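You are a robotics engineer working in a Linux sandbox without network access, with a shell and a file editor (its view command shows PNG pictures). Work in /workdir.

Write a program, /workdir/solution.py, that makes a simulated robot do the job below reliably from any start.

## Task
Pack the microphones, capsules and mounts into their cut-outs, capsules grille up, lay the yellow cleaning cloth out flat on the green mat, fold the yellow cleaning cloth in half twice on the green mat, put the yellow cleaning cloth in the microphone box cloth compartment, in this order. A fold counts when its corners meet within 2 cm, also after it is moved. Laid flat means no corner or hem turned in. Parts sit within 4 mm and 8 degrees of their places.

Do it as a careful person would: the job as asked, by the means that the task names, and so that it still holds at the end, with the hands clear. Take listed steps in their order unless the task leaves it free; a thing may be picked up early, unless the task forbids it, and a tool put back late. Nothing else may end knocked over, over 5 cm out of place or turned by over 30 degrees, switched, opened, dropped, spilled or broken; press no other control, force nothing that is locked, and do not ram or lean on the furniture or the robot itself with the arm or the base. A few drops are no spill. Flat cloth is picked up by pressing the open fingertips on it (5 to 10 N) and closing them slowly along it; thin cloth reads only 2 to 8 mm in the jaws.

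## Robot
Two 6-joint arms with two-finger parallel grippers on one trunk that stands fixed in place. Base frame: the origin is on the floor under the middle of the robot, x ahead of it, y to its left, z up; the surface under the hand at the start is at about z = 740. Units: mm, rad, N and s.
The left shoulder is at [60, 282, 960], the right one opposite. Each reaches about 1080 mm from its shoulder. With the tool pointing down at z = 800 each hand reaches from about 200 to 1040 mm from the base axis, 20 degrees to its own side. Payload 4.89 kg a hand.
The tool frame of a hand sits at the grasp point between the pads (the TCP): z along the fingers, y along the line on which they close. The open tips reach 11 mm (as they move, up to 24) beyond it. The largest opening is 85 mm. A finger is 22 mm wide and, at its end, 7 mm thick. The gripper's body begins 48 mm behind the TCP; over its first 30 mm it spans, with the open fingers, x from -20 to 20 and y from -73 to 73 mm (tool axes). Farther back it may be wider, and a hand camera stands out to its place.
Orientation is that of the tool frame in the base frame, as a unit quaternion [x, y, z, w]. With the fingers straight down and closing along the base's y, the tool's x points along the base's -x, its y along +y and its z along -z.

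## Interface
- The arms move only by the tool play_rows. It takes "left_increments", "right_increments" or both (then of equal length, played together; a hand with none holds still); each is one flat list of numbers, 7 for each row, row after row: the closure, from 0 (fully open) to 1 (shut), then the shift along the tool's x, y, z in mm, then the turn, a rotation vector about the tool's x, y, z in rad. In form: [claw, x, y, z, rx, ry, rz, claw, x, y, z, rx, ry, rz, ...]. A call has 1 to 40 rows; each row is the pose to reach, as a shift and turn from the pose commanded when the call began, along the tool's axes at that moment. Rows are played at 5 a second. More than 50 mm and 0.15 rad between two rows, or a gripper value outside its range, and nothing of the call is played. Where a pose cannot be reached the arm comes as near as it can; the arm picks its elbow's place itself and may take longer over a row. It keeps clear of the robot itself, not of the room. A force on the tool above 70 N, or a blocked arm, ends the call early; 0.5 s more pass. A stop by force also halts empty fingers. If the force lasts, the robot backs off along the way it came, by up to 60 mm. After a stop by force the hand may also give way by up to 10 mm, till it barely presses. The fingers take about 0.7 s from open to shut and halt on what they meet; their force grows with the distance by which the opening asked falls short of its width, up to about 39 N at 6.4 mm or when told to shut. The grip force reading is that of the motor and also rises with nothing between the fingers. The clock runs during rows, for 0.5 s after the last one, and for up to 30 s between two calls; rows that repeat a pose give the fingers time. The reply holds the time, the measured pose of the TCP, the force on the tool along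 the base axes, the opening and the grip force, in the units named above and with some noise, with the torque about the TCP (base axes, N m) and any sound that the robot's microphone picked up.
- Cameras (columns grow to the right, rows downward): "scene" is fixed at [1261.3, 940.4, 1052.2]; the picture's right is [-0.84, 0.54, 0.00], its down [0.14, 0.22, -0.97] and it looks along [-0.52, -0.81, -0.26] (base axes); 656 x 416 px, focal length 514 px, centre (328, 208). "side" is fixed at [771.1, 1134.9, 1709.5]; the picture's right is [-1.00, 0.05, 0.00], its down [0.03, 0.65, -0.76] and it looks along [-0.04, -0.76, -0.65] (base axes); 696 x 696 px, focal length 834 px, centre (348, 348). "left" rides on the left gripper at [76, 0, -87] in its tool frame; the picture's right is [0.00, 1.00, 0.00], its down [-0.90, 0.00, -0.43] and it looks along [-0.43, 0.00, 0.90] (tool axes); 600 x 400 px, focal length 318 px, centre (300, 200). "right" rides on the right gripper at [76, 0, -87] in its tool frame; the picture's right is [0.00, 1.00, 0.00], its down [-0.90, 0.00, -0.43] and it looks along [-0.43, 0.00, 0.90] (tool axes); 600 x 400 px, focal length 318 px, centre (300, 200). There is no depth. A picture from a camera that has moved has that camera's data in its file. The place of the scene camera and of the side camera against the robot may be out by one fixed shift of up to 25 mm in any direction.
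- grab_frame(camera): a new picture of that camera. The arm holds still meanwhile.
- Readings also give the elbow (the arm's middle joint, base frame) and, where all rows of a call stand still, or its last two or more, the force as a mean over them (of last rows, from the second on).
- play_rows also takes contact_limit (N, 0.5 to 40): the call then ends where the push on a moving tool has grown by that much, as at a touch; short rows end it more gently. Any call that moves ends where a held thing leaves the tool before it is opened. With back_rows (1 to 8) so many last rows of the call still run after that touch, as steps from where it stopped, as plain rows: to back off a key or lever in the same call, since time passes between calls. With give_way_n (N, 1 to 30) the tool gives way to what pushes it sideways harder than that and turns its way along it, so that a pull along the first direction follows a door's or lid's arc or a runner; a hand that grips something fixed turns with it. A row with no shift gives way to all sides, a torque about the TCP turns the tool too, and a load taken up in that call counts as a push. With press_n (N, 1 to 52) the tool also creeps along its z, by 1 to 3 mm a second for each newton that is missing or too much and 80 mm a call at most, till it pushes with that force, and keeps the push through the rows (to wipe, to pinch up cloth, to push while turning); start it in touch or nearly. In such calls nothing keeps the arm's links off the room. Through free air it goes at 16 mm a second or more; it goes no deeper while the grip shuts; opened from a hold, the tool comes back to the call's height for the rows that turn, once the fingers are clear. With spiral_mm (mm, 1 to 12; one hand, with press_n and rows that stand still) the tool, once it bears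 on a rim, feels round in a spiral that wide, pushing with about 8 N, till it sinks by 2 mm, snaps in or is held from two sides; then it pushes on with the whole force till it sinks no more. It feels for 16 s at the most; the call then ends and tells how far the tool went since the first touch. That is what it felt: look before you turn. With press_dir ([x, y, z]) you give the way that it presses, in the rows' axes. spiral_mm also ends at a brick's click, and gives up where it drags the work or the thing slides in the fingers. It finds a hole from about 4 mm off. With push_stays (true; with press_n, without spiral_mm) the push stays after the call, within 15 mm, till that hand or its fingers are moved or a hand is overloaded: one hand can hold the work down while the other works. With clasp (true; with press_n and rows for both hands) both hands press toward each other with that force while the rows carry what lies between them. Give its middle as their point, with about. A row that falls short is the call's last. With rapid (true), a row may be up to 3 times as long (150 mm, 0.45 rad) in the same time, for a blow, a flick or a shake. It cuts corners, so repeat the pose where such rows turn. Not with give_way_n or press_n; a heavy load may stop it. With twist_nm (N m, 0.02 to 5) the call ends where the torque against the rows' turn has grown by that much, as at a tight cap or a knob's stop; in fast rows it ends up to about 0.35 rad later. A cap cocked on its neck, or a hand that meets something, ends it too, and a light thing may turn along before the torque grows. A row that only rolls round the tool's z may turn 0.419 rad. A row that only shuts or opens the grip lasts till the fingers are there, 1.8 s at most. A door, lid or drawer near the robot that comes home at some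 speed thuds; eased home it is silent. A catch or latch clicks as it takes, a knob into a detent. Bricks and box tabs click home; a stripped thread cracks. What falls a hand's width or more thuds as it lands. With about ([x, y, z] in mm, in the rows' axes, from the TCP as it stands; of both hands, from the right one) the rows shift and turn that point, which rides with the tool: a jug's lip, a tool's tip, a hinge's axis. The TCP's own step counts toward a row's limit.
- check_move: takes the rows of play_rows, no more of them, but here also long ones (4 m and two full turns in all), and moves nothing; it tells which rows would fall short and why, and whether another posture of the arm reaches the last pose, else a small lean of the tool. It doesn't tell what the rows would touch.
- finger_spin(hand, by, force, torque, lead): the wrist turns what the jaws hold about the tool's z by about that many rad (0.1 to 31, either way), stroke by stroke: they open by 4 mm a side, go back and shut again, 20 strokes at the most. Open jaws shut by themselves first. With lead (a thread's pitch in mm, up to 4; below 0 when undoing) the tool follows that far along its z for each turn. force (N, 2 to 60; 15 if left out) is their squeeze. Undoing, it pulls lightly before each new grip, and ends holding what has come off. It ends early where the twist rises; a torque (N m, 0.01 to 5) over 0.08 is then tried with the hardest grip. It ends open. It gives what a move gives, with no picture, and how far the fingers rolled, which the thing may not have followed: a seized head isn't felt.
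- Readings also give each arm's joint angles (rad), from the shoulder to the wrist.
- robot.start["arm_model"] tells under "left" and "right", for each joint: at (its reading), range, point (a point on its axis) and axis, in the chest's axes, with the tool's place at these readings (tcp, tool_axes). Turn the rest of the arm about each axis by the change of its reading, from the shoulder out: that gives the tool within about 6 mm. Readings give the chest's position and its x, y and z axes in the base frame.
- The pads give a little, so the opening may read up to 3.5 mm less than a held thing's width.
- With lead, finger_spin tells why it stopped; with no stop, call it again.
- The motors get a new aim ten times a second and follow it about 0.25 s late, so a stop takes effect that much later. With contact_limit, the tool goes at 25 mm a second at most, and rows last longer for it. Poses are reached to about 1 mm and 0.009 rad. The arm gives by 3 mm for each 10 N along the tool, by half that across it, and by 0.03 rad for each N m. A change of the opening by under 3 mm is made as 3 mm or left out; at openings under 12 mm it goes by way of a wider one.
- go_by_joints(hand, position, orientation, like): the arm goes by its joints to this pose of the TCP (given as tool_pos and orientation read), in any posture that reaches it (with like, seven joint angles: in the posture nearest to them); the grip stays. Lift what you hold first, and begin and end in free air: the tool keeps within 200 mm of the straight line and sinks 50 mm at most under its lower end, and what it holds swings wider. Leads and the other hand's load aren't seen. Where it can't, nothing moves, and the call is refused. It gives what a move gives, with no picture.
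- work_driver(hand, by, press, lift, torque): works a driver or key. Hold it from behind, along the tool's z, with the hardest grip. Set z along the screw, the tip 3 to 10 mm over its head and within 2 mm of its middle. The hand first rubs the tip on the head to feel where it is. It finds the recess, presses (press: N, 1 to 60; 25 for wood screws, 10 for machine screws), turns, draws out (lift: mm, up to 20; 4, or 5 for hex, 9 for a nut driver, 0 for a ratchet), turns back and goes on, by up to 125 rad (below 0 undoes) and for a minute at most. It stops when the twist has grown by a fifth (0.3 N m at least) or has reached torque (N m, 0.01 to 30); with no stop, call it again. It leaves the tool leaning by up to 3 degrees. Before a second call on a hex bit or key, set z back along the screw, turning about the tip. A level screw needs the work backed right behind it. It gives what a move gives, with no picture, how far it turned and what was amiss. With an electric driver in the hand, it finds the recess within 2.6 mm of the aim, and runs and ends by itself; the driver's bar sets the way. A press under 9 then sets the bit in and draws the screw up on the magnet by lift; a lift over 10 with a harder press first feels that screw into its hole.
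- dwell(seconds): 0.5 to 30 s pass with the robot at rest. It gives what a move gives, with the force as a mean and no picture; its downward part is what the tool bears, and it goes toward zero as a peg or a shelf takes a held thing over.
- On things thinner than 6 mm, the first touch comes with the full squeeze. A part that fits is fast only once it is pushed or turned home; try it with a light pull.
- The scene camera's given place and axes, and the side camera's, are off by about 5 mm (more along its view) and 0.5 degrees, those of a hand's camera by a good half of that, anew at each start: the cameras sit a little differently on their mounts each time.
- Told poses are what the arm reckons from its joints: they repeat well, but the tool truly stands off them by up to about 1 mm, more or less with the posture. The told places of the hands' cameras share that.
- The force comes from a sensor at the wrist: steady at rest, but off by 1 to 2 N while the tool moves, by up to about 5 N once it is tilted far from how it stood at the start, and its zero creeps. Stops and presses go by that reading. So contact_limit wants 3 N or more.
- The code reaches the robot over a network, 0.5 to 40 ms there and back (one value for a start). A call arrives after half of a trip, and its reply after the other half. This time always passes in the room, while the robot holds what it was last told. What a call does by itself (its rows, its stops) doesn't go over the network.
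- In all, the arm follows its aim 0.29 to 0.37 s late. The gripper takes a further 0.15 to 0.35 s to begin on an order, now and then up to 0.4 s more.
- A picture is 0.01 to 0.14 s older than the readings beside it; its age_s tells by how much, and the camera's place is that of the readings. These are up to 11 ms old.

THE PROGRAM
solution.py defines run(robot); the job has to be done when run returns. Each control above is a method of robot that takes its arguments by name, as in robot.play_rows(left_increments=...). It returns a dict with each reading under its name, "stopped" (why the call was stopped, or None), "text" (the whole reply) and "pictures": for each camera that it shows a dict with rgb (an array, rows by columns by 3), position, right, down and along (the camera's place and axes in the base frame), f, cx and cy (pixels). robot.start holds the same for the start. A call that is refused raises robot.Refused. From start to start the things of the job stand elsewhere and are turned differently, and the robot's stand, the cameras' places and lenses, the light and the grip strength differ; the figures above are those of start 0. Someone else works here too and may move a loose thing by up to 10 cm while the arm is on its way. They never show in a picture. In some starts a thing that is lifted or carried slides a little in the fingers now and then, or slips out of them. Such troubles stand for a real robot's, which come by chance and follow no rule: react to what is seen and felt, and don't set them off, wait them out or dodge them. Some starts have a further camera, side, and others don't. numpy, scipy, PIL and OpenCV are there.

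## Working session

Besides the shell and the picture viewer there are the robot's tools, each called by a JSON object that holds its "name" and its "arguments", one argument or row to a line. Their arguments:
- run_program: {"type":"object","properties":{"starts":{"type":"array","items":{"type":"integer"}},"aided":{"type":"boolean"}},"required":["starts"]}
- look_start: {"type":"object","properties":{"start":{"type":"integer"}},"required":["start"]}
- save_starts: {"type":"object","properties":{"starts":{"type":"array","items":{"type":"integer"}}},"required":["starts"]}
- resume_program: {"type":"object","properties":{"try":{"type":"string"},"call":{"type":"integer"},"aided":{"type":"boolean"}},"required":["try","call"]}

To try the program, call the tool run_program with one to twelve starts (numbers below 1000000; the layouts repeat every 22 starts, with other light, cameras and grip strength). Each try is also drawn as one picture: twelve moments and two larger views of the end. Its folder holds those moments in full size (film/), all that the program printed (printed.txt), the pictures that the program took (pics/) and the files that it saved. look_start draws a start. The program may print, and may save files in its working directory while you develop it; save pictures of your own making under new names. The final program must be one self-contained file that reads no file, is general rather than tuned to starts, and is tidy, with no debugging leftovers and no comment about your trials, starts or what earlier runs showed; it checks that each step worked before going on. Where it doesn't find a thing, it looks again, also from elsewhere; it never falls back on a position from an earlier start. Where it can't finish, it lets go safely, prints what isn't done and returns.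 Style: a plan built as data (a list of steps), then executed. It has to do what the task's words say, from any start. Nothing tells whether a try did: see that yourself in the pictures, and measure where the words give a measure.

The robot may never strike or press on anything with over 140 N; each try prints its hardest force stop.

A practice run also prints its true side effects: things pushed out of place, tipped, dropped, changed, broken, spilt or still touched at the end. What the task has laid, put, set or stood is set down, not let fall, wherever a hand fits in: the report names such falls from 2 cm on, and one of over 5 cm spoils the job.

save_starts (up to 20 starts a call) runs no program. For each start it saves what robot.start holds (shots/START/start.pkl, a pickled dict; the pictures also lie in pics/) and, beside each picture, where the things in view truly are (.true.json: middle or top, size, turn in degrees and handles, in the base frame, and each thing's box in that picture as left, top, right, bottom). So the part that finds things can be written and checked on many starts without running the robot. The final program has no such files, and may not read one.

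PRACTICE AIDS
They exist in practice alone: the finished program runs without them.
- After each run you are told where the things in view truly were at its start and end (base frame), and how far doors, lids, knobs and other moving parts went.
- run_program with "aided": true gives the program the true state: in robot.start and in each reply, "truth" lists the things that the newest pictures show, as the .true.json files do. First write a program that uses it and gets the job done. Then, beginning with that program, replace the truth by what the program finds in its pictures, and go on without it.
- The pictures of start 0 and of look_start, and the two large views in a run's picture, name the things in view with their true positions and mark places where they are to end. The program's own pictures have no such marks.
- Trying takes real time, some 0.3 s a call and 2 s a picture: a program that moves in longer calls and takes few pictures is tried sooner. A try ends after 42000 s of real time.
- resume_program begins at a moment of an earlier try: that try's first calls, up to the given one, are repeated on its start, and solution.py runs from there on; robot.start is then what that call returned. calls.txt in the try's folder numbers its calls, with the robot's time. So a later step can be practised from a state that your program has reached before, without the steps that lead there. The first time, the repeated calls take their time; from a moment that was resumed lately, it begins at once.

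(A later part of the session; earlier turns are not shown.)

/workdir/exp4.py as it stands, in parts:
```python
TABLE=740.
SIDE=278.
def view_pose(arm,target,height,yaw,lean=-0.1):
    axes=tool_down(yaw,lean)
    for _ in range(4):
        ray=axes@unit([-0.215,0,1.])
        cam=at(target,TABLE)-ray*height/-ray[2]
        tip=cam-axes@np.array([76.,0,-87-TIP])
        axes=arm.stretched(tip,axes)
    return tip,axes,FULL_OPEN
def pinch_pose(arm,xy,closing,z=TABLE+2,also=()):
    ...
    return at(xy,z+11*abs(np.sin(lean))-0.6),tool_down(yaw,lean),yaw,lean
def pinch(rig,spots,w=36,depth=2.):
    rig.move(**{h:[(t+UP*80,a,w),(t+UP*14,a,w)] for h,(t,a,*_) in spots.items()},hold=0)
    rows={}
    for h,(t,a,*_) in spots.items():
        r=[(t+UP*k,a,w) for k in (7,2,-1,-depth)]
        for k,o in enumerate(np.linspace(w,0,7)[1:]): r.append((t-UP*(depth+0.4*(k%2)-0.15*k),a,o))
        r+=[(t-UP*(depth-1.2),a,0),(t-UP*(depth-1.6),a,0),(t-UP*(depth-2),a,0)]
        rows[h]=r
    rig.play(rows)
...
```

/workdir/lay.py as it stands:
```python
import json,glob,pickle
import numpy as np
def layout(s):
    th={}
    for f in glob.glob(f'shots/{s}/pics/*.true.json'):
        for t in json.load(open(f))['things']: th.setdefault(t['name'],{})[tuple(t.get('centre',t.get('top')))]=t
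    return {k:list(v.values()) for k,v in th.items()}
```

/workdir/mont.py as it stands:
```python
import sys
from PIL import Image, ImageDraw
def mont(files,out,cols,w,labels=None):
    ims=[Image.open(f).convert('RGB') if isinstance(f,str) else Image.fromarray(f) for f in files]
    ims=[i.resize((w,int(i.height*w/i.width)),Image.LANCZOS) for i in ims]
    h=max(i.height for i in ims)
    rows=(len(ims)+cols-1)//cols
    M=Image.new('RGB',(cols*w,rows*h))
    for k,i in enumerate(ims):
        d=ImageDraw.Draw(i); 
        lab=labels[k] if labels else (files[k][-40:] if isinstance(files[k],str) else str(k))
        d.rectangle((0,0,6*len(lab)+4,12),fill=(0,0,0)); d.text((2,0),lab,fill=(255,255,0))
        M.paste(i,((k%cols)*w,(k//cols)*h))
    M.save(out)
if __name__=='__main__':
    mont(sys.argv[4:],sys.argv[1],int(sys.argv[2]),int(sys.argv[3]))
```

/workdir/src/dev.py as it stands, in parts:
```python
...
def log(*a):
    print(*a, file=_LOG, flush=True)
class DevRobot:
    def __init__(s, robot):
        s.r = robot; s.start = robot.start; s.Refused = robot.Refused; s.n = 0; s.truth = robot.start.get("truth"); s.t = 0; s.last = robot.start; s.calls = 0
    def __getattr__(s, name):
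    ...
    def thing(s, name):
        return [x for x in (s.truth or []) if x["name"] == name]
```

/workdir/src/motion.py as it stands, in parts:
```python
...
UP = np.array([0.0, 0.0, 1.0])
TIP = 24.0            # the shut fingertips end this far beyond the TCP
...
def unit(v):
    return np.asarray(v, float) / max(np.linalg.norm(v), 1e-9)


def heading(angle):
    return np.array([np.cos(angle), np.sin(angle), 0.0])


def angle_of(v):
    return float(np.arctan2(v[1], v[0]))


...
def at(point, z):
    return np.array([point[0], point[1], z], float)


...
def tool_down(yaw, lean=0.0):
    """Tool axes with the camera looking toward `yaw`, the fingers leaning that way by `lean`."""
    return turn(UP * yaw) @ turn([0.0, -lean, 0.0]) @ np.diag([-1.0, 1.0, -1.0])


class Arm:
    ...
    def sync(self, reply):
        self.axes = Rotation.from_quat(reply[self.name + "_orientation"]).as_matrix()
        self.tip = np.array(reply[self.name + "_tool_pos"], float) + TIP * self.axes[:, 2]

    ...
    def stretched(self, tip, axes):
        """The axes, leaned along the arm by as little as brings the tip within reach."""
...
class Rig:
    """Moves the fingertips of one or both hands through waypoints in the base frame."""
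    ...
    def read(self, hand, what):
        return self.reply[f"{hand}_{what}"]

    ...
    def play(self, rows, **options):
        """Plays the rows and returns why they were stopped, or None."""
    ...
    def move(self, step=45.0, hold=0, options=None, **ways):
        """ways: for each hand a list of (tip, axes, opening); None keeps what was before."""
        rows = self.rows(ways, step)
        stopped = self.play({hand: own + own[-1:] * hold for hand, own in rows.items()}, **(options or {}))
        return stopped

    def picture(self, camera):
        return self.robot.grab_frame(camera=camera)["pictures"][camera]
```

```bash
cd /workdir
for s in 13 20 7; do sed -n '1,20p' runs/007_start$s/log.txt | tail -7 | cut -c1-220; done; echo; sed -n '3,40p' runs/007_start0/log.txt | grep -v pic| cut -c1-220
```

```text
  #3 t=5.2 n=7 l [987.5, 474.0, 780.4] F[0.0, -0.1, -0.1] o35.5 g0.0
  #4 t=19.7 n=13 l [987.2, 474.2, 766.5] F[0.3, 0.1, 0.2] o0.0 g20.5
  #5 t=23.6 n=16 l [881.4, 575.5, 1193.5] F[0.4, -0.5, -0.7] o0.0 g20.6
  #6 t=28.1 n=19 l [825.4, 207.5, 769.3] F[-0.3, -0.1, -0.2] o0.0 g21.0
  #7 t=32.2 n=11 l [825.1, 207.6, 839.3] F[-0.1, -0.4, -1.3] o36.0 g0.1
  #8 t=35.2 n=11 l [804.5, 380.5, 1157.3] F[0.1, -0.5, -1.1] o85.2 g0.0 r [599.4, -210.7, 1032.8] F[0.1, 0.4, 0.1] o85.2 g0.1
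  #9 pic p002 left [[988, 446, 741], [1005, 553, 741], [1023, 698, 741], [952, 528, 741]] 0.28 790.0
  #3 t=4.3 n=7 l [993.7, 323.3, 781.3] F[0.3, 0.3, 0.4] o36.0 g0.1
  #4 t=13.9 n=13 l [993.6, 323.4, 766.8] F[0.4, 0.3, 1.3] o0.0 g24.7
  #5 t=17.9 n=17 l [882.5, 434.5, 1193.8] F[0.1, 0.3, 0.2] o0.0 g25.0
  #6 t=22.3 n=19 l [825.8, 66.5, 770.0] F[0.3, 0.5, 0.5] o0.0 g24.4
  #7 t=26.3 n=11 l [825.5, 66.5, 839.5] F[0.3, 0.6, -0.5] o36.0 g0.1
  #8 t=29.1 n=11 l [779.0, 255.4, 1162.0] F[0.7, 0.5, -0.3] o85.2 g0.0 r [531.9, -337.2, 1066.3] F[-0.4, -0.4, 0.1] o85.2 g0.0
  #9 pic p002 left [[987, 296, 748], [1007, 400, 740], [1040, 543, 742], [947, 370, 741]] 0.27 791.0
  #9 t=18.5 n=7 l [970.0, 410.6, 779.8] F[0.1, 0.5, -0.5] o35.6 g0.1
  #10 t=28.1 n=13 l [970.5, 410.7, 766.7] F[0.2, 0.4, 2.3] o0.0 g30.1
  #11 t=32.2 n=17 l [882.3, 504.1, 1193.4] F[0.0, -0.1, 0.1] o0.0 g30.7
  #12 t=36.7 n=19 l [825.5, 136.8, 769.7] F[-0.1, 0.1, 0.9] o0.0 g30.4
  #13 t=40.1 n=11 l [825.4, 136.5, 839.7] F[-0.3, 0.3, -0.2] o36.1 g0.1
  #14 t=43.0 n=11 l [796.0, 316.1, 1158.3] F[0.6, 0.0, 0.0] o84.7 g0.0 r [640.3, -309.7, 1061.4] F[-0.2, 0.3, 0.3] o85.1 g0.0
  #15 pic p002 left [[958, 372, 741], [996, 480, 741], [989, 632, 741], [917, 451, 743]] 0.31 793.0

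  #3 t=5.0 n=8 l [1013.3, 450.5, 781.1] F[-0.6, 0.2, 0.3] o36.5 g0.1
  #4 t=15.0 n=13 l [1012.9, 451.4, 767.4] F[-0.4, 0.8, 0.9] o1.2 g38.4
  #5 t=18.8 n=16 l [882.1, 504.9, 1193.5] F[-0.8, 0.5, 0.4] o1.2 g38.9
  #6 t=23.3 n=19 l [826.0, 137.6, 769.9] F[0.4, 0.4, 1.1] o1.2 g38.1
  #7 t=26.7 n=11 l [825.7, 137.9, 839.6] F[-0.4, 0.3, 0.1] o36.0 g0.0
  #8 t=29.5 n=11 l [796.8, 316.5, 1158.4] F[0.1, 0.1, -0.4] o85.2 g0.0 r [566.8, -264.6, 1005.8] F[0.1, 0.0, -0.2] o85.2 g0.0
pair 0 3
spots {'right': array([88.4, 16. ]), 'left': array([88.4,  0. ])} 88.40252380275437
  #10 t=33.1 n=14 l [839.6, 346.0, 780.3] F[-0.3, -0.2, 0.7] o36.5 g0.1 r [828.3, 126.6, 782.5] F[0.0, -0.4, 0.5] o36.5 g0.0
  #11 t=56.7 n=13 l [840.1, 346.1, 767.4] F[-0.4, 1.1, 4.1] o1.5 g38.7 r [828.1, 126.5, 768.3] F[-0.4, 0.0, -0.3] o2.0 g38.6
  #12 t=60.0 n=12 l [802.5, 506.0, 1094.4] F[-0.8, 0.2, -0.4] o1.5 g39.0 r [646.1, 347.3, 1091.1] F[0.0, -0.3, 0.3] o2.0 g38.3
  #13 t=60.8 n=1 l [805.8, 509.1, 1093.9] F[-2.9, -2.9, 0.2] o1.5 g38.8 r [642.7, 343.5, 1090.6] F[2.7, 2.4, 0.0] o2.0 g38.5
  #15 t=64.8 n=16 l [1015.5, 293.3, 770.3] F[-0.6, -0.5, 1.6] o1.5 g38.9 r [859.7, 129.1, 767.5] F[1.0, 1.0, 1.1] o2.0 g39.4
  #16 t=68.5 n=11 l [1015.6, 293.4, 840.2] F[-0.3, 0.4, 0.3] o36.0 g0.0 r [859.9, 129.3, 837.4] F[0.5, -0.4, 0.3] o36.0 g0.1
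  #17 t=71.5 n=12 l [808.5, 305.3, 1153.1] F[-0.4, -0.1, 0.1] o85.2 g0.1 r [566.5, -263.9, 1005.8] F[0.2, 0.0, -0.2] o85.2 g0.0
pair 1 2
spots {'right': array([51.1, 16. ]), 'left': array([51.1,  0. ])} 51.05419189411484
  #19 t=75.5 n=16 l [899.8, 472.4, 780.2] F[-0.4, -0.7, -0.3] o36.5 g0.1 r [738.5, 270.2, 781.9] F[0.0, -0.1, 0.5] o35.5 g0.0
  #20 t=98.9 n=13 l [899.5, 472.3, 765.6] F[0.1, 1.0, 0.4] o2.0 g38.3 r [738.4, 270.5, 767.3] F[0.0, -0.1, 0.3] o2.0 g38.3
  #21 t=102.2 n=9 l [803.9, 506.1, 1093.1] F[0.4, 0.1, 0.0] o2.0 g39.5 r [646.9, 346.7, 1090.6] F[-0.1, -0.2, -0.4] o2.0 g38.8
  #22 t=103.9 n=1 l [806.4, 509.6, 1094.4] F[-0.5, 0.2, 0.6] o2.0 g38.8 r [642.9, 344.0, 1090.4] F[0.3, -0.4, -0.2] o2.0 g38.9
  #23 t=104.7 n=1 l [810.0, 513.1, 1093.8] F[-0.9, 0.1, 0.1] o2.0 g38.9 r [639.3, 340.2, 1090.7] F[0.3, -0.1, -0.2] o2.0 g39.2
  #24 t=105.5 n=1 l [813.5, 516.4, 1094.3] F[-0.8, 0.7, 0.2] o2.0 g38.7 r [635.4, 336.5, 1091.2] F[0.2, -0.4, -0.3] o2.0 g38.8
  #25 t=106.3 n=1 l [817.0, 519.9, 1094.5] F[-0.6, 0.3, -0.2] o2.0 g39.0 r [632.2, 333.2, 1091.1] F[0.6, 0.1, 0.0] o2.0 g38.9
  #27 t=110.2 n=16 l [1025.1, 303.4, 770.3] F[-1.0, 1.6, 2.3] o2.0 g38.2 r [849.6, 118.4, 768.6] F[-0.6, 0.0, 3.0] o2.0 g38.8
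  #28 t=118.2 n=11 l [1025.4, 303.8, 838.5] F[-0.7, 0.8, -0.1] o36.5 g0.0 r [849.3, 119.0, 837.1] F[0.0, 0.2, -0.6] o36.5 g0.1
  #29 t=121.2 n=12 l [808.7, 305.4, 1153.0] F[0.2, 0.0, 0.0] o85.2 g0.0 r [566.7, -264.0, 1005.1] F[0.1, 0.2, 0.3] o85.2 g0.1
```

```bash
cd /workdir; python3 mont.py v/a.jpg 4 450 $(ls runs/007_start{0,2}/pics/*.png | grep -v /000_) $(ls runs/007_start{13,20}/pics/*.png | grep -v /000_ | sed -n '1p;3p')
```

```text
(no output)
```

View /workdir/v/a.jpg

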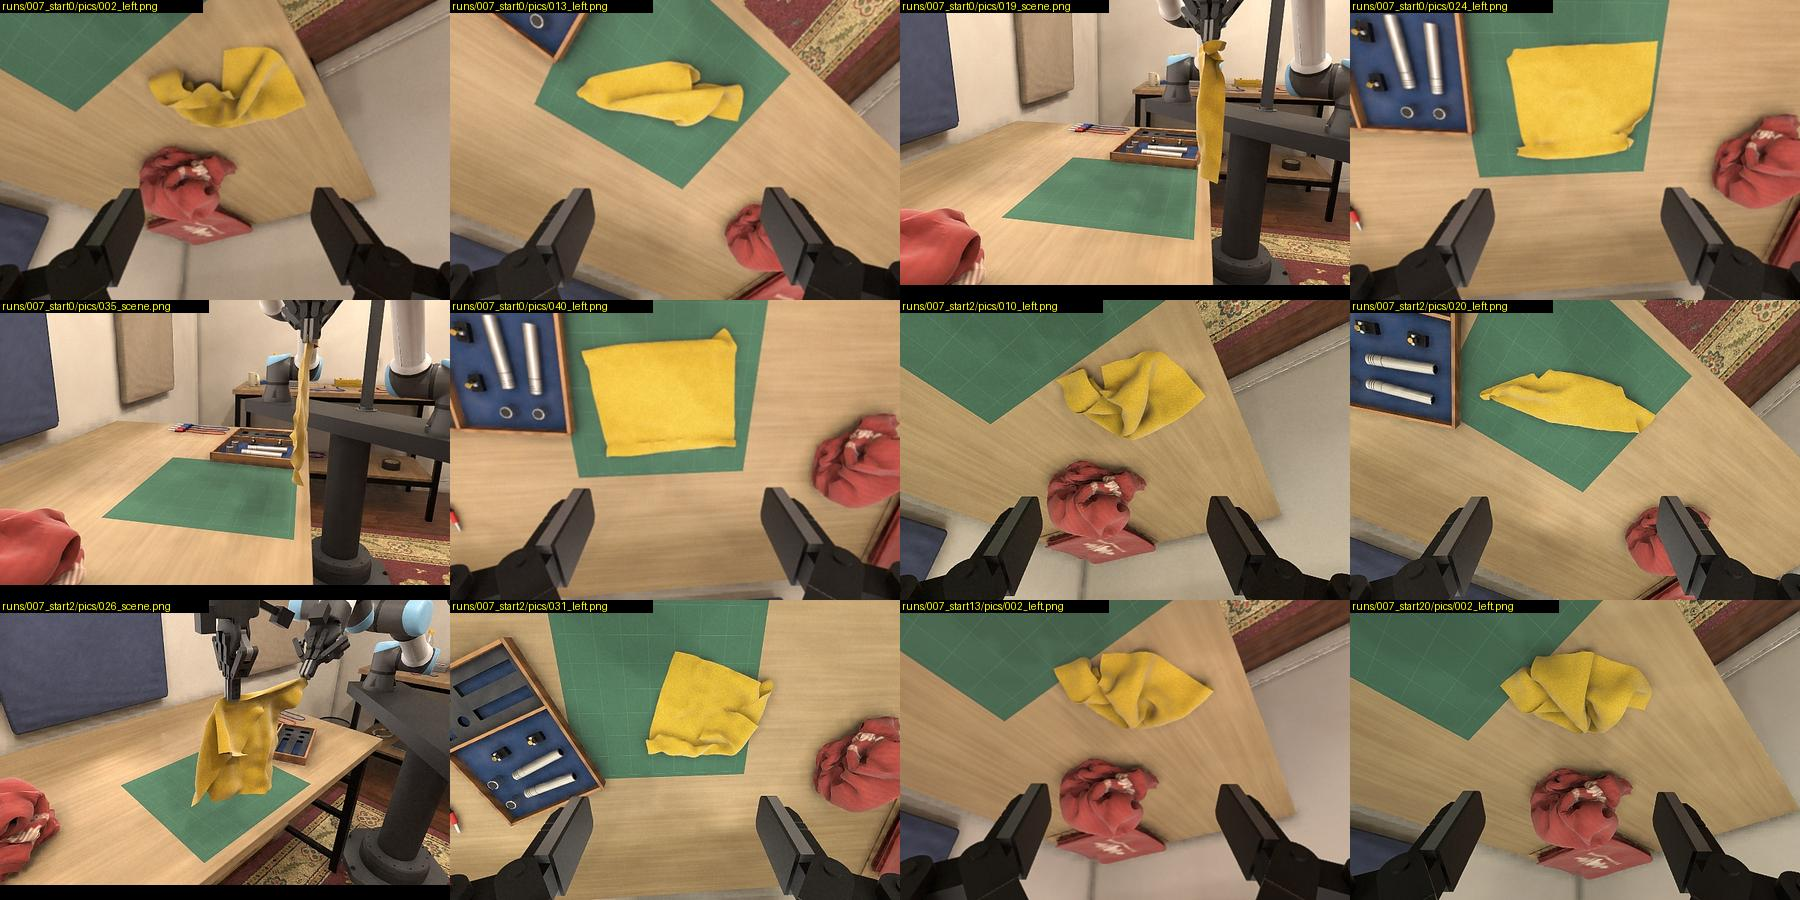

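```bash
cd /workdir
cat > exp5.py <<'E'

def run(robot):
    robot=DevRobot(robot); rig=Rig(robot); L,R=rig.arms['left'],rig.arms['right']
    p=np.array([800,330,740.]); A=tool_down(0)
    def T(tag,rows,**o):
        t=robot.t; rig.play({'left':rows},**o); print(tag,len(rows),round(robot.t-t,1),'z',rig.read('left','tool_pos')[2],'F',rig.read('left','force'),'o',rig.read('left','opening'))
    rig.move(left=[(p+UP*50,A,36)],hold=2); q=L.tip.copy()
    ws=[30,24,18,12,6,0]
    for dx in (0,1,2.2,3.5):
        T('air dx%.1f'%dx,[(q+[dx*(k+1),0,0],A,w) for k,w in enumerate(ws)]); T(' open',[(q,A,36)])
    T('roll',[(q,tool_down(0.03*(k+1)),w) for k,w in enumerate(ws)]); T(' open',[(q,A,36)])
    T('one',[(q,A,0)]); T('still',[(q,A,0)]*4); T(' open',[(q,A,36)])
    for lean in (0,0.3,0.55):
        A=tool_down(0,lean)
        for w in (36,0):
            rig.move(left=[(p+UP*20,A,w)],hold=1)
            for z in (0,-3): T(f'lean {lean} w {w} tip {z}',[(p+UP*(z+11*np.sin(lean)),A,w)]*3)
    A=tool_down(0)
    rig.move(left=[(p+UP*20,A,36),(p+UP*3,)],hold=0); q=L.tip.copy()
    T('press',[(q,A,36)]*3,press_n=8); q=L.tip.copy()
    T('press close',[(q+[2.2*(k+1),0,0],A,w) for k,w in enumerate(ws)],press_n=8)
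    print(rig.reply['text'])
    rig.move(left=[(p+UP*20,A,36)],hold=2); print(rig.read('left','tool_pos'))
E
cat src/motion.py src/dev.py exp5.py > solution.py
```

```text
(no output)
```

{"name": "run_program", "arguments": {
  "starts": [13]
}}

```text
start 13: the program ran to its end; ended at 56 s after 36 calls; force stops 0; side effects: none; picture: runs/008_start13/film.png
truly, at the start (base frame, mm): microphone box middle [672.0, 49.0, 754.0], turned 48.0 degrees; pencil microphone middle [611.0, 70.0, 758.0], turned 142.0 degrees; microphone capsule middle [680.0, 146.0, 762.0], turned -132.0 degrees; swivel mount middle [630.0, 13.0, 764.0], turned 134.0 degrees; pencil microphone middle [574.0, 112.0, 758.0], turned 135.0 degrees; microphone capsule middle [637.0, 184.0, 762.0], turned -132.0 degrees; swivel mount middle [686.0, 77.0, 764.0], turned 141.0 degrees; yellow cleaning cloth middle [1011.0, 580.0, 756.0], its own corners [[988.0, 459.0, 741.0], [1006.0, 558.0, 741.0], [1023.0, 698.0, 743.0], [950.0, 531.0, 742.0]], 27% lying open; green mat top [845.0, 350.0, 740.0], turned -135.0 degrees; microphone box cloth compartment top [625.0, 91.0, 748.0], turned 48.0 degrees; blue jack plug middle [637.0, -258.0, 747.0], turned -135.0 degrees; red jack plug middle [661.0, -234.0, 747.0], turned -135.0 degrees; blue jack plug middle [612.0, -284.0, 747.0], turned -135.0 degrees; blue jack lead middle [543.0, -189.0, 743.0]; red jack plug middle [687.0, -209.0, 747.0], turned -135.0 degrees; red jack lead middle [592.0, -140.0, 743.0]
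truly, at the end (base frame, mm): microphone box middle [672.0, 49.0, 754.0], turned 48.0 degrees; pencil microphone middle [611.0, 70.0, 758.0], turned 142.0 degrees; microphone capsule middle [680.0, 146.0, 762.0], turned -132.0 degrees; swivel mount middle [630.0, 13.0, 764.0], turned 134.0 degrees; pencil microphone middle [574.0, 112.0, 758.0], turned 135.0 degrees; microphone capsule middle [637.0, 184.0, 762.0], turned -132.0 degrees; swivel mount middle [686.0, 77.0, 764.0], turned 141.0 degrees; yellow cleaning cloth middle [1011.0, 580.0, 756.0], its own corners [[988.0, 459.0, 741.0], [1006.0, 558.0, 741.0], [1023.0, 698.0, 743.0], [950.0, 531.0, 742.0]], 27% lying open; green mat top [845.0, 350.0, 740.0], turned -135.0 degrees; microphone box cloth compartment top [625.0, 91.0, 748.0], turned 48.0 degrees; blue jack plug middle [637.0, -258.0, 747.0], turned -135.0 degrees; red jack plug middle [661.0, -234.0, 747.0], turned -135.0 degrees; blue jack plug middle [612.0, -284.0, 747.0], turned -135.0 degrees; blue jack lead middle [543.0, -189.0, 743.0]; red jack plug middle [687.0, -209.0, 747.0], turned -135.0 degrees; red jack lead middle [592.0, -140.0, 743.0]
air dx0.0 6 2.3 z 813.8 F [-0.1, -0.2, 0.4] o 0.0
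 open 1 1.5 z 813.8 F [-0.1, -0.4, 0.5] o 36.0
air dx1.0 6 1.9 z 814.0 F [-0.9, -0.3, 0.5] o 0.0
 open 1 1.6 z 813.8 F [0.2, 0.3, 0.2] o 36.0
air dx2.2 6 1.9 z 814.0 F [-1.0, 0.8, 0.3] o 0.0
 open 1 1.6 z 813.9 F [0.8, 0.0, 0.8] o 36.0
air dx3.5 6 1.9 z 813.9 F [0.2, 0.1, 0.0] o 0.0
 open 1 1.6 z 814.1 F [0.9, -0.2, 0.6] o 36.0
roll 6 1.9 z 814.0 F [0.3, -0.5, 0.2] o 0.0
 open 1 1.6 z 814.0 F [-0.3, 0.3, 0.2] o 36.0
one 1 1.5 z 814.0 F [-0.3, 0.3, -0.2] o 0.0
still 4 1.5 z 814.0 F [-0.3, 0.3, 0.0] o 0.0
 open 1 1.6 z 814.0 F [0.0, 0.3, 0.0] o 36.0
lean 0 w 36 tip 0 3 1.3 z 764.1 F [-0.2, -0.5, 0.8] o 36.0
lean 0 w 36 tip -3 3 1.3 z 762.0 F [-0.8, -0.4, 3.2] o 36.0
lean 0 w 0 tip 0 3 1.3 z 764.1 F [-0.6, -0.3, 1.0] o 0.0
lean 0 w 0 tip -3 3 1.3 z 763.3 F [-1.7, 0.0, 4.5] o 0.0
lean 0.3 w 36 tip 0 3 1.3 z 766.4 F [0.0, 0.1, -0.9] o 35.5
lean 0.3 w 36 tip -3 3 1.4 z 764.5 F [-0.1, 0.3, 2.0] o 35.5
lean 0.3 w 0 tip 0 3 1.3 z 766.7 F [0.6, 0.4, -0.4] o 0.0
lean 0.3 w 0 tip -3 3 1.3 z 765.3 F [-1.2, 0.7, 3.4] o 0.0
lean 0.55 w 36 tip 0 3 1.3 z 766.2 F [-0.1, -0.9, -1.5] o 36.0
lean 0.55 w 36 tip -3 3 1.3 z 764.6 F [0.0, 0.0, 2.0] o 36.0
lean 0.55 w 0 tip 0 3 1.3 z 766.2 F [0.4, 0.0, -1.7] o 0.0
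lean 0.55 w 0 tip -3 3 1.3 z 765.1 F [-0.2, -0.5, 2.0] o 0.0
press 3 1.3 z 762.2 F [-2.6, 0.1, 9.5] o 36.5
press close 6 1.9 z 763.2 F [-5.2, -0.7, 8.7] o 0.0
time: 55.2
left_tool_pos: [811.9, 330.0, 763.2]
left_orientation: [0.0, 1.0, 0.0, -0.002]
left_force: [-5.2, -0.7, 8.7]
left_ft_torque: [-0.04, 0.04, 0.01]
left_opening: 0.0
left_grip_force: 30.0
left_joint angles: [-0.059, 0.876, 0.0, 1.311, 2.183, 1.571, -0.059]
left_elbow: [387.0, 432.0, 1231.9]
right_tool_pos: [599.0, -211.1, 1033.0]
right_orientation: [0.0, 1.0, 0.0, 0.0]
right_force: [-0.2, -0.1, 0.2]
right_ft_torque: [0.01, -0.03, 0.01]
right_opening: 85.2
right_grip_force: 0.1
right_joint angles: [0.136, 0.199, 0.0, 1.634, 1.833, 1.571, 0.136]
right_elbow: [141.9, -402.0, 1377.2]
left joints allow a turn about the tool's z of: [2.967, -2.967]
chest position: [-0.4, -0.1, 959.9]
chest axes: [[1.0, 0.0, 0.0003], [0.0, 1.0, 0.0001], [-0.0003, -0.0001, 1.0]]
[801.0, 330.2, 780.5]
```

```bash
cd /workdir
cat > src/vision.py <<'E'


# ---------------------------------------------------------------- pictures

def project(picture, points):
    """Pixels at which the picture shows these points."""
    rel = np.asarray(points, float) - picture["position"]
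    depth = np.maximum(rel @ picture["along"], 1e-3)
    return np.stack([picture["cx"] + picture["f"] * (rel @ picture["right"]) / depth,
                     picture["cy"] + picture["f"] * (rel @ picture["down"]) / depth], -1) - 0.5


def rays(picture, pixels):
    pixels = np.asarray(pixels, float) + 0.5
    return (picture["along"] + (pixels[..., :1] - picture["cx"]) / picture["f"] * picture["right"]
            + (pixels[..., 1:] - picture["cy"]) / picture["f"] * picture["down"])


def on_level(picture, pixels, z):
    """Where the rays through these pixels meet the level z."""
    ray = rays(picture, pixels)
    return picture["position"] + ray * ((z - picture["position"][2]) / np.minimum(ray[..., 2:], -1e-3))
E
cat > dv.py <<'E'
import glob,pickle,os,sys
for f in ('motion','vision'): exec(open(f'/workdir/src/{f}.py').read())
from mont import mont
np.set_printoptions(precision=1, suppress=True, linewidth=200)
def load(f):
    d=pickle.load(open(f,'rb'))
    if 'png' in d: d['rgb']=cv2.imdecode(d['png'],1)
    return d
def tr(d,name): return [x for x in (d.get('truth') or []) if x['name']==name]
E
cat > t2.py <<'E'
from dv import *
for f in ['runs/007_start0/p004_left.pkl','runs/007_start0/p006_left.pkl','runs/007_start2/p004_left.pkl','runs/007_start2/p002_left.pkl']:
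    d=load(f); a=d['rgb'].astype(float); y=(a[...,1]-a[...,2])/(a.sum(2)+1)
    m=(y>0.2).astype(np.uint8); c=max(cv2.findContours(m,0,1)[0],key=cv2.contourArea)[:,0]
    P=on_level(d,c,742)[:,:2].astype(np.float32); A=cv2.contourArea(P); t=tr(d,'yellow cleaning cloth')[0]
    print(A,t['lies_open'],np.sqrt(A/t['lies_open']),cv2.minAreaRect(P)[1])
E
python3 t2.py
```

```text
62876.47654069401 0.74 291.49307288763896 (295.821533203125, 241.40870666503906)
65161.79128617491 0.77 290.9049724034608 (294.8705139160156, 244.3655242919922)
42800.3505227617 0.5 292.5759748262379 (230.6891632080078, 228.45657348632812)
28500.321222664323 0.36 281.3673025634737 (379.30438232421875, 109.33487701416016)
```

```bash
cd /workdir
python3 - <<'E'
s=open('src/dev.py').read()
s=s.replace("s.r = robot; s.start = robot.start;","s.r = robot; s.start = dict(robot.start); s.start.setdefault('arm_model', {'left': {'point': [[60, 420, 0]]}, 'right': {'point': [[60, -420, 0]]}});")
open('src/dev.py','w').write(s)
e=open('exp4.py').read()
head=e[:e.index('def pinch(rig')].replace('SIDE=278.','SIDE=295.')
open('exphead.py','w').write(head+'''
def pinch(rig,spots,w=24,force=8,n=4,slide=0.):
    rig.move(**{h:[(t+UP*80,a,w),(t+UP*14,a,w),(t+UP*3,a,w)] for h,(t,a,*_) in spots.items()},hold=0)
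    rows={}
    for h,(t,a,*_) in spots.items():
        t=t+UP*3
        rows[h]=[(t,a,w)]*4+[(t+a[:,0]*slide*(k+1),a,o) for k,o in enumerate(np.linspace(w,0,n+1)[1:])]
    rig.play(rows,press_n=force)
    rig.move(**{h:[(rig.arms[h].tip+UP*25,)] for h in spots},step=13,hold=1)
    for h in spots: rig.arms[h].sync(rig.reply)
def sweep(rig,outs,w=14,far=40,dz=0):
    rows={}
    for h,out in outs.items():
        a=rig.arms[h]; t=a.tip
        r=[(t,a.axes,w)]*3+[(t+out*k*far/5+UP*dz,a.axes,w) for k in range(1,6)]
        r+=[(t+out*(far+5)+UP*k,a.axes,w) for k in (10,40,80)]
        rows[h]=r
    rig.play(rows)
def setup(robot):
    global L,R,c0,U,V,au,av,M,uv,corners,look,rig,Rhome
    rig=Rig(robot); L,R=rig.arms['left'],rig.arms['right']
    if not robot.thing('green mat'): rig.picture('side')
    m=robot.thing('green mat')[0]; c0=np.array(m['top']); a=np.radians(m['yaw']); U=-heading(a); V=heading(a+np.pi/2); au,av=angle_of(U),angle_of(V)
    M=lambda u,v,z=0: c0+U*u+V*v+UP*z
    uv=lambda p: np.array([(p-c0)@U,(p-c0)@V])
    corners=lambda: np.array(robot.thing('yellow cleaning cloth')[0]['own_corners'])
    Rhome=(np.array([570,-260,980.]),tool_down(0),85)
    def look(t,height=450,yaw=None):
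        rig.move(left=[view_pose(L,t,height,av if yaw is None else yaw)],right=[Rhome]); rig.picture('left')
def low(arm,p,z): return at(p,TABLE+z+11*np.hypot(*arm.stretched(at(p,TABLE+z),arm.axes)[:2,2]))
''')
E
cat > exp6.py <<'E'
def run(robot):
    robot=DevRobot(robot); setup(robot)
    c=corners(); nf,ff=c[0],c[3]
    e=unit((ff-nf)*[1,1,0]); n=np.cross(e,UP)
    sp={'right':pinch_pose(R,nf+e*12+n*6,angle_of(n)),'left':pinch_pose(L,ff-e*12+n*10,angle_of(n))}
    pinch(rig,sp)
    rig.picture('left'); rig.picture('right')
    ur,ul=-135,115
    AR=tool_down(au); AL=tool_down(au)
    rig.move(right=[(R.tip+UP*120+V*60,),(M(ur,-170,335),AR)],left=[(L.tip+UP*120+V*60,),(M(ul,-170,335),AL)],step=40)
    rig.move(right=[(M(ur-25,-170,335),)],left=[(M(ul+25,-170,335),)],step=5,options={'contact_limit':3})
    rig.picture('left'); rig.picture('right')
    W=np.linalg.norm(L.tip-R.tip)-4; log('W',W); ur,ul=-10-W/2,-10+W/2
    path=[(-150,280),(-85,200),(45,75),(100,25),(120,14)]
    rig.move(right=[(M(ur,*q),) for q in path]+[(low(R,M(ur,125),3),)],left=[(M(ul,*q),) for q in path]+[(low(L,M(ul,125),3),)],step=35)
    rig.picture('left'); rig.picture('right')
    sweep(rig,{'left':V,'right':V})
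    rig.picture('left'); rig.picture('right')
    look(M(-10,-10))
E
cat src/motion.py src/vision.py src/dev.py exphead.py exp6.py > solution.py; python3 fake.py 0 2>&1 | tail -1
```

```text
<run_path>.Halt: out of reach right [1015.1  449.4  741. ]
```

{"name": "resume_program", "arguments": {
  "try": "007_start0",
  "call": 29,
  "aided": true
}}

```text
start 0: the program ran to its end; ended at 148 s after 17 calls; force stops 0; side effects: none; picture: runs/009_start0/film.png
truly, at the start (base frame, mm): microphone box middle [550.0, 83.0, 754.0], turned -49.0 degrees; pencil microphone middle [579.0, 141.0, 758.0], turned 45.0 degrees; microphone capsule middle [644.0, 61.0, 762.0], turned 131.0 degrees; swivel mount middle [520.0, 130.0, 764.0], turned 37.0 degrees; pencil microphone middle [625.0, 171.0, 758.0], turned 38.0 degrees; microphone capsule middle [688.0, 99.0, 762.0], turned 131.0 degrees; swivel mount middle [575.0, 65.0, 764.0], turned 44.0 degrees; yellow cleaning cloth middle [1033.0, 566.0, 756.0], its own corners [[1016.0, 436.0, 741.0], [1052.0, 541.0, 742.0], [1080.0, 676.0, 742.0], [947.0, 553.0, 742.0]], 31% lying open; green mat top [845.0, 279.0, 740.0], turned -135.0 degrees; microphone box cloth compartment top [598.0, 124.0, 748.0], turned -49.0 degrees; blue jack lead middle [543.0, -260.0, 743.0]; red jack lead middle [592.0, -210.0, 743.0]; blue jack plug middle [637.0, -329.0, 747.0], turned -135.0 degrees; blue jack plug middle [612.0, -354.0, 747.0], turned -135.0 degrees; red jack plug middle [661.0, -305.0, 747.0], turned -135.0 degrees; red jack plug middle [687.0, -279.0, 747.0], turned -135.0 degrees
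truly, at the end (base frame, mm): microphone box middle [550.0, 83.0, 754.0], turned -49.0 degrees; pencil microphone middle [579.0, 141.0, 758.0], turned 45.0 degrees; microphone capsule middle [644.0, 61.0, 762.0], turned 131.0 degrees; swivel mount middle [520.0, 130.0, 764.0], turned 37.0 degrees; pencil microphone middle [625.0, 171.0, 758.0], turned 38.0 degrees; microphone capsule middle [688.0, 99.0, 762.0], turned 131.0 degrees; swivel mount middle [575.0, 65.0, 764.0], turned 44.0 degrees; yellow cleaning cloth middle [906.0, 406.0, 751.0], its own corners [[888.0, 481.0, 760.0], [849.0, 391.0, 742.0], [822.0, 444.0, 769.0], [1047.0, 287.0, 755.0]], 33% lying open; green mat top [845.0, 279.0, 740.0], turned -135.0 degrees; microphone box cloth compartment top [598.0, 124.0, 748.0], turned -49.0 degrees; blue jack lead middle [543.0, -260.0, 743.0]; red jack lead middle [592.0, -210.0, 743.0]; blue jack plug middle [637.0, -329.0, 747.0], turned -135.0 degrees; red jack plug middle [661.0, -305.0, 747.0], turned -135.0 degrees; blue jack plug middle [612.0, -354.0, 747.0], turned -135.0 degrees; red jack plug middle [687.0, -279.0, 747.0], turned -135.0 degrees
```

```bash
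cd /workdir; cat > lastpics.py <<'E'
from dv import *
r=sorted(glob.glob('runs/*'))[-1] if sys.argv[1]=='-' else glob.glob('runs/%s*'%sys.argv[1])[0]
fs=sorted(glob.glob(r+'/p[0-9]*.pkl'))
if len(sys.argv)>4: fs=eval('fs[%s]'%sys.argv[4])
mont([load(f)['rgb'] for f in fs],'v/a.jpg',int(sys.argv[2]),int(sys.argv[3]),[os.path.basename(f)[:-4] for f in fs]); print(r)
E
python3 lastpics.py - 4 450; cut -c1-250 $(ls -d runs/* | tail -1)/log.txt
```

```text
runs/009_start0
  #1 t=125.1 n=16 l [836.3, 440.2, 769.2] F[0.1, -0.5, 0.7] o24.0 g0.1 r [703.5, 230.8, 767.1] F[-0.1, -0.2, 0.3] o23.5 g0.0
  #2 t=133.2 n=8 l [837.2, 440.3, 766.1] F[1.2, 0.7, 6.4] o1.5 g38.2 r [704.1, 230.9, 765.0] F[-0.5, 0.8, 7.5] o0.0 g31.0
  #3 t=134.4 n=3 l [836.5, 439.9, 787.0] F[0.3, 0.4, -0.9] o1.5 g38.7 r [704.0, 230.4, 784.9] F[0.1, 0.3, -0.3] o0.0 g31.3
  #4 pic p001 left [[700, 223, 741], [831, 124, 742], [1030, 336, 747], [842, 451, 778]] 0.77 778.0
  #5 pic p002 right [[700, 223, 741], [831, 124, 742], [1030, 336, 747], [842, 451, 778]] 0.77 778.0
  #6 t=137.3 n=11 l [805.0, 481.1, 1098.5] F[0.3, -0.7, -0.5] o1.5 g39.1 r [626.6, 298.6, 1097.5] F[0.1, 0.0, -0.1] o0.0 g31.3
  #7 t=138.9 n=5 l [823.0, 498.5, 1098.5] F[0.1, -0.2, -0.4] o1.5 g38.9 r [608.7, 280.5, 1097.8] F[0.3, 0.1, 0.2] o0.0 g31.0
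  #8 pic p003 left [[838, 520, 816], [822, 412, 744], [794, 599, 829], [831, 507, 1089]] 0.2 1089.0
  #9 pic p004 right [[837, 520, 816], [822, 412, 744], [793, 598, 829], [831, 507, 1089]] 0.2 1089.0
W 296.0000000000001
  #10 t=142.9 n=16 l [1024.2, 288.7, 769.3] F[0.0, 0.0, 0.2] o1.5 g39.3 r [817.2, 73.1, 768.5] F[-0.2, -0.2, 0.4] o0.0 g31.5
  #11 pic p005 left [[888, 481, 760], [848, 391, 742], [821, 446, 769], [1035, 298, 762]] 0.33 774.0
  #12 pic p006 right [[888, 481, 760], [848, 391, 742], [821, 446, 769], [1035, 297, 762]] 0.33 774.0
  #13 t=145.3 n=11 l [1035.6, 276.3, 769.3] F[-0.8, 0.4, 0.0] o14.5 g0.1 r [834.6, 55.8, 768.8] F[-0.3, 0.3, 0.0] o14.0 g0.1
  #14 pic p007 left [[888, 480, 760], [849, 390, 742], [822, 442, 769], [1051, 281, 750]] 0.33 774.0
  #15 pic p008 right [[888, 480, 760], [849, 390, 742], [822, 442, 769], [1051, 281, 750]] 0.33 774.0
  #16 t=148.4 n=12 l [842.1, 267.3, 1095.1] F[0.1, 0.6, -0.7] o85.2 g0.0 r [569.9, -260.5, 1004.0] F[0.5, 0.1, -0.4] o85.2 g0.1
  #17 pic p009 left [[888, 481, 760], [849, 391, 742], [822, 444, 769], [1047, 287, 755]] 0.33 774.0
```

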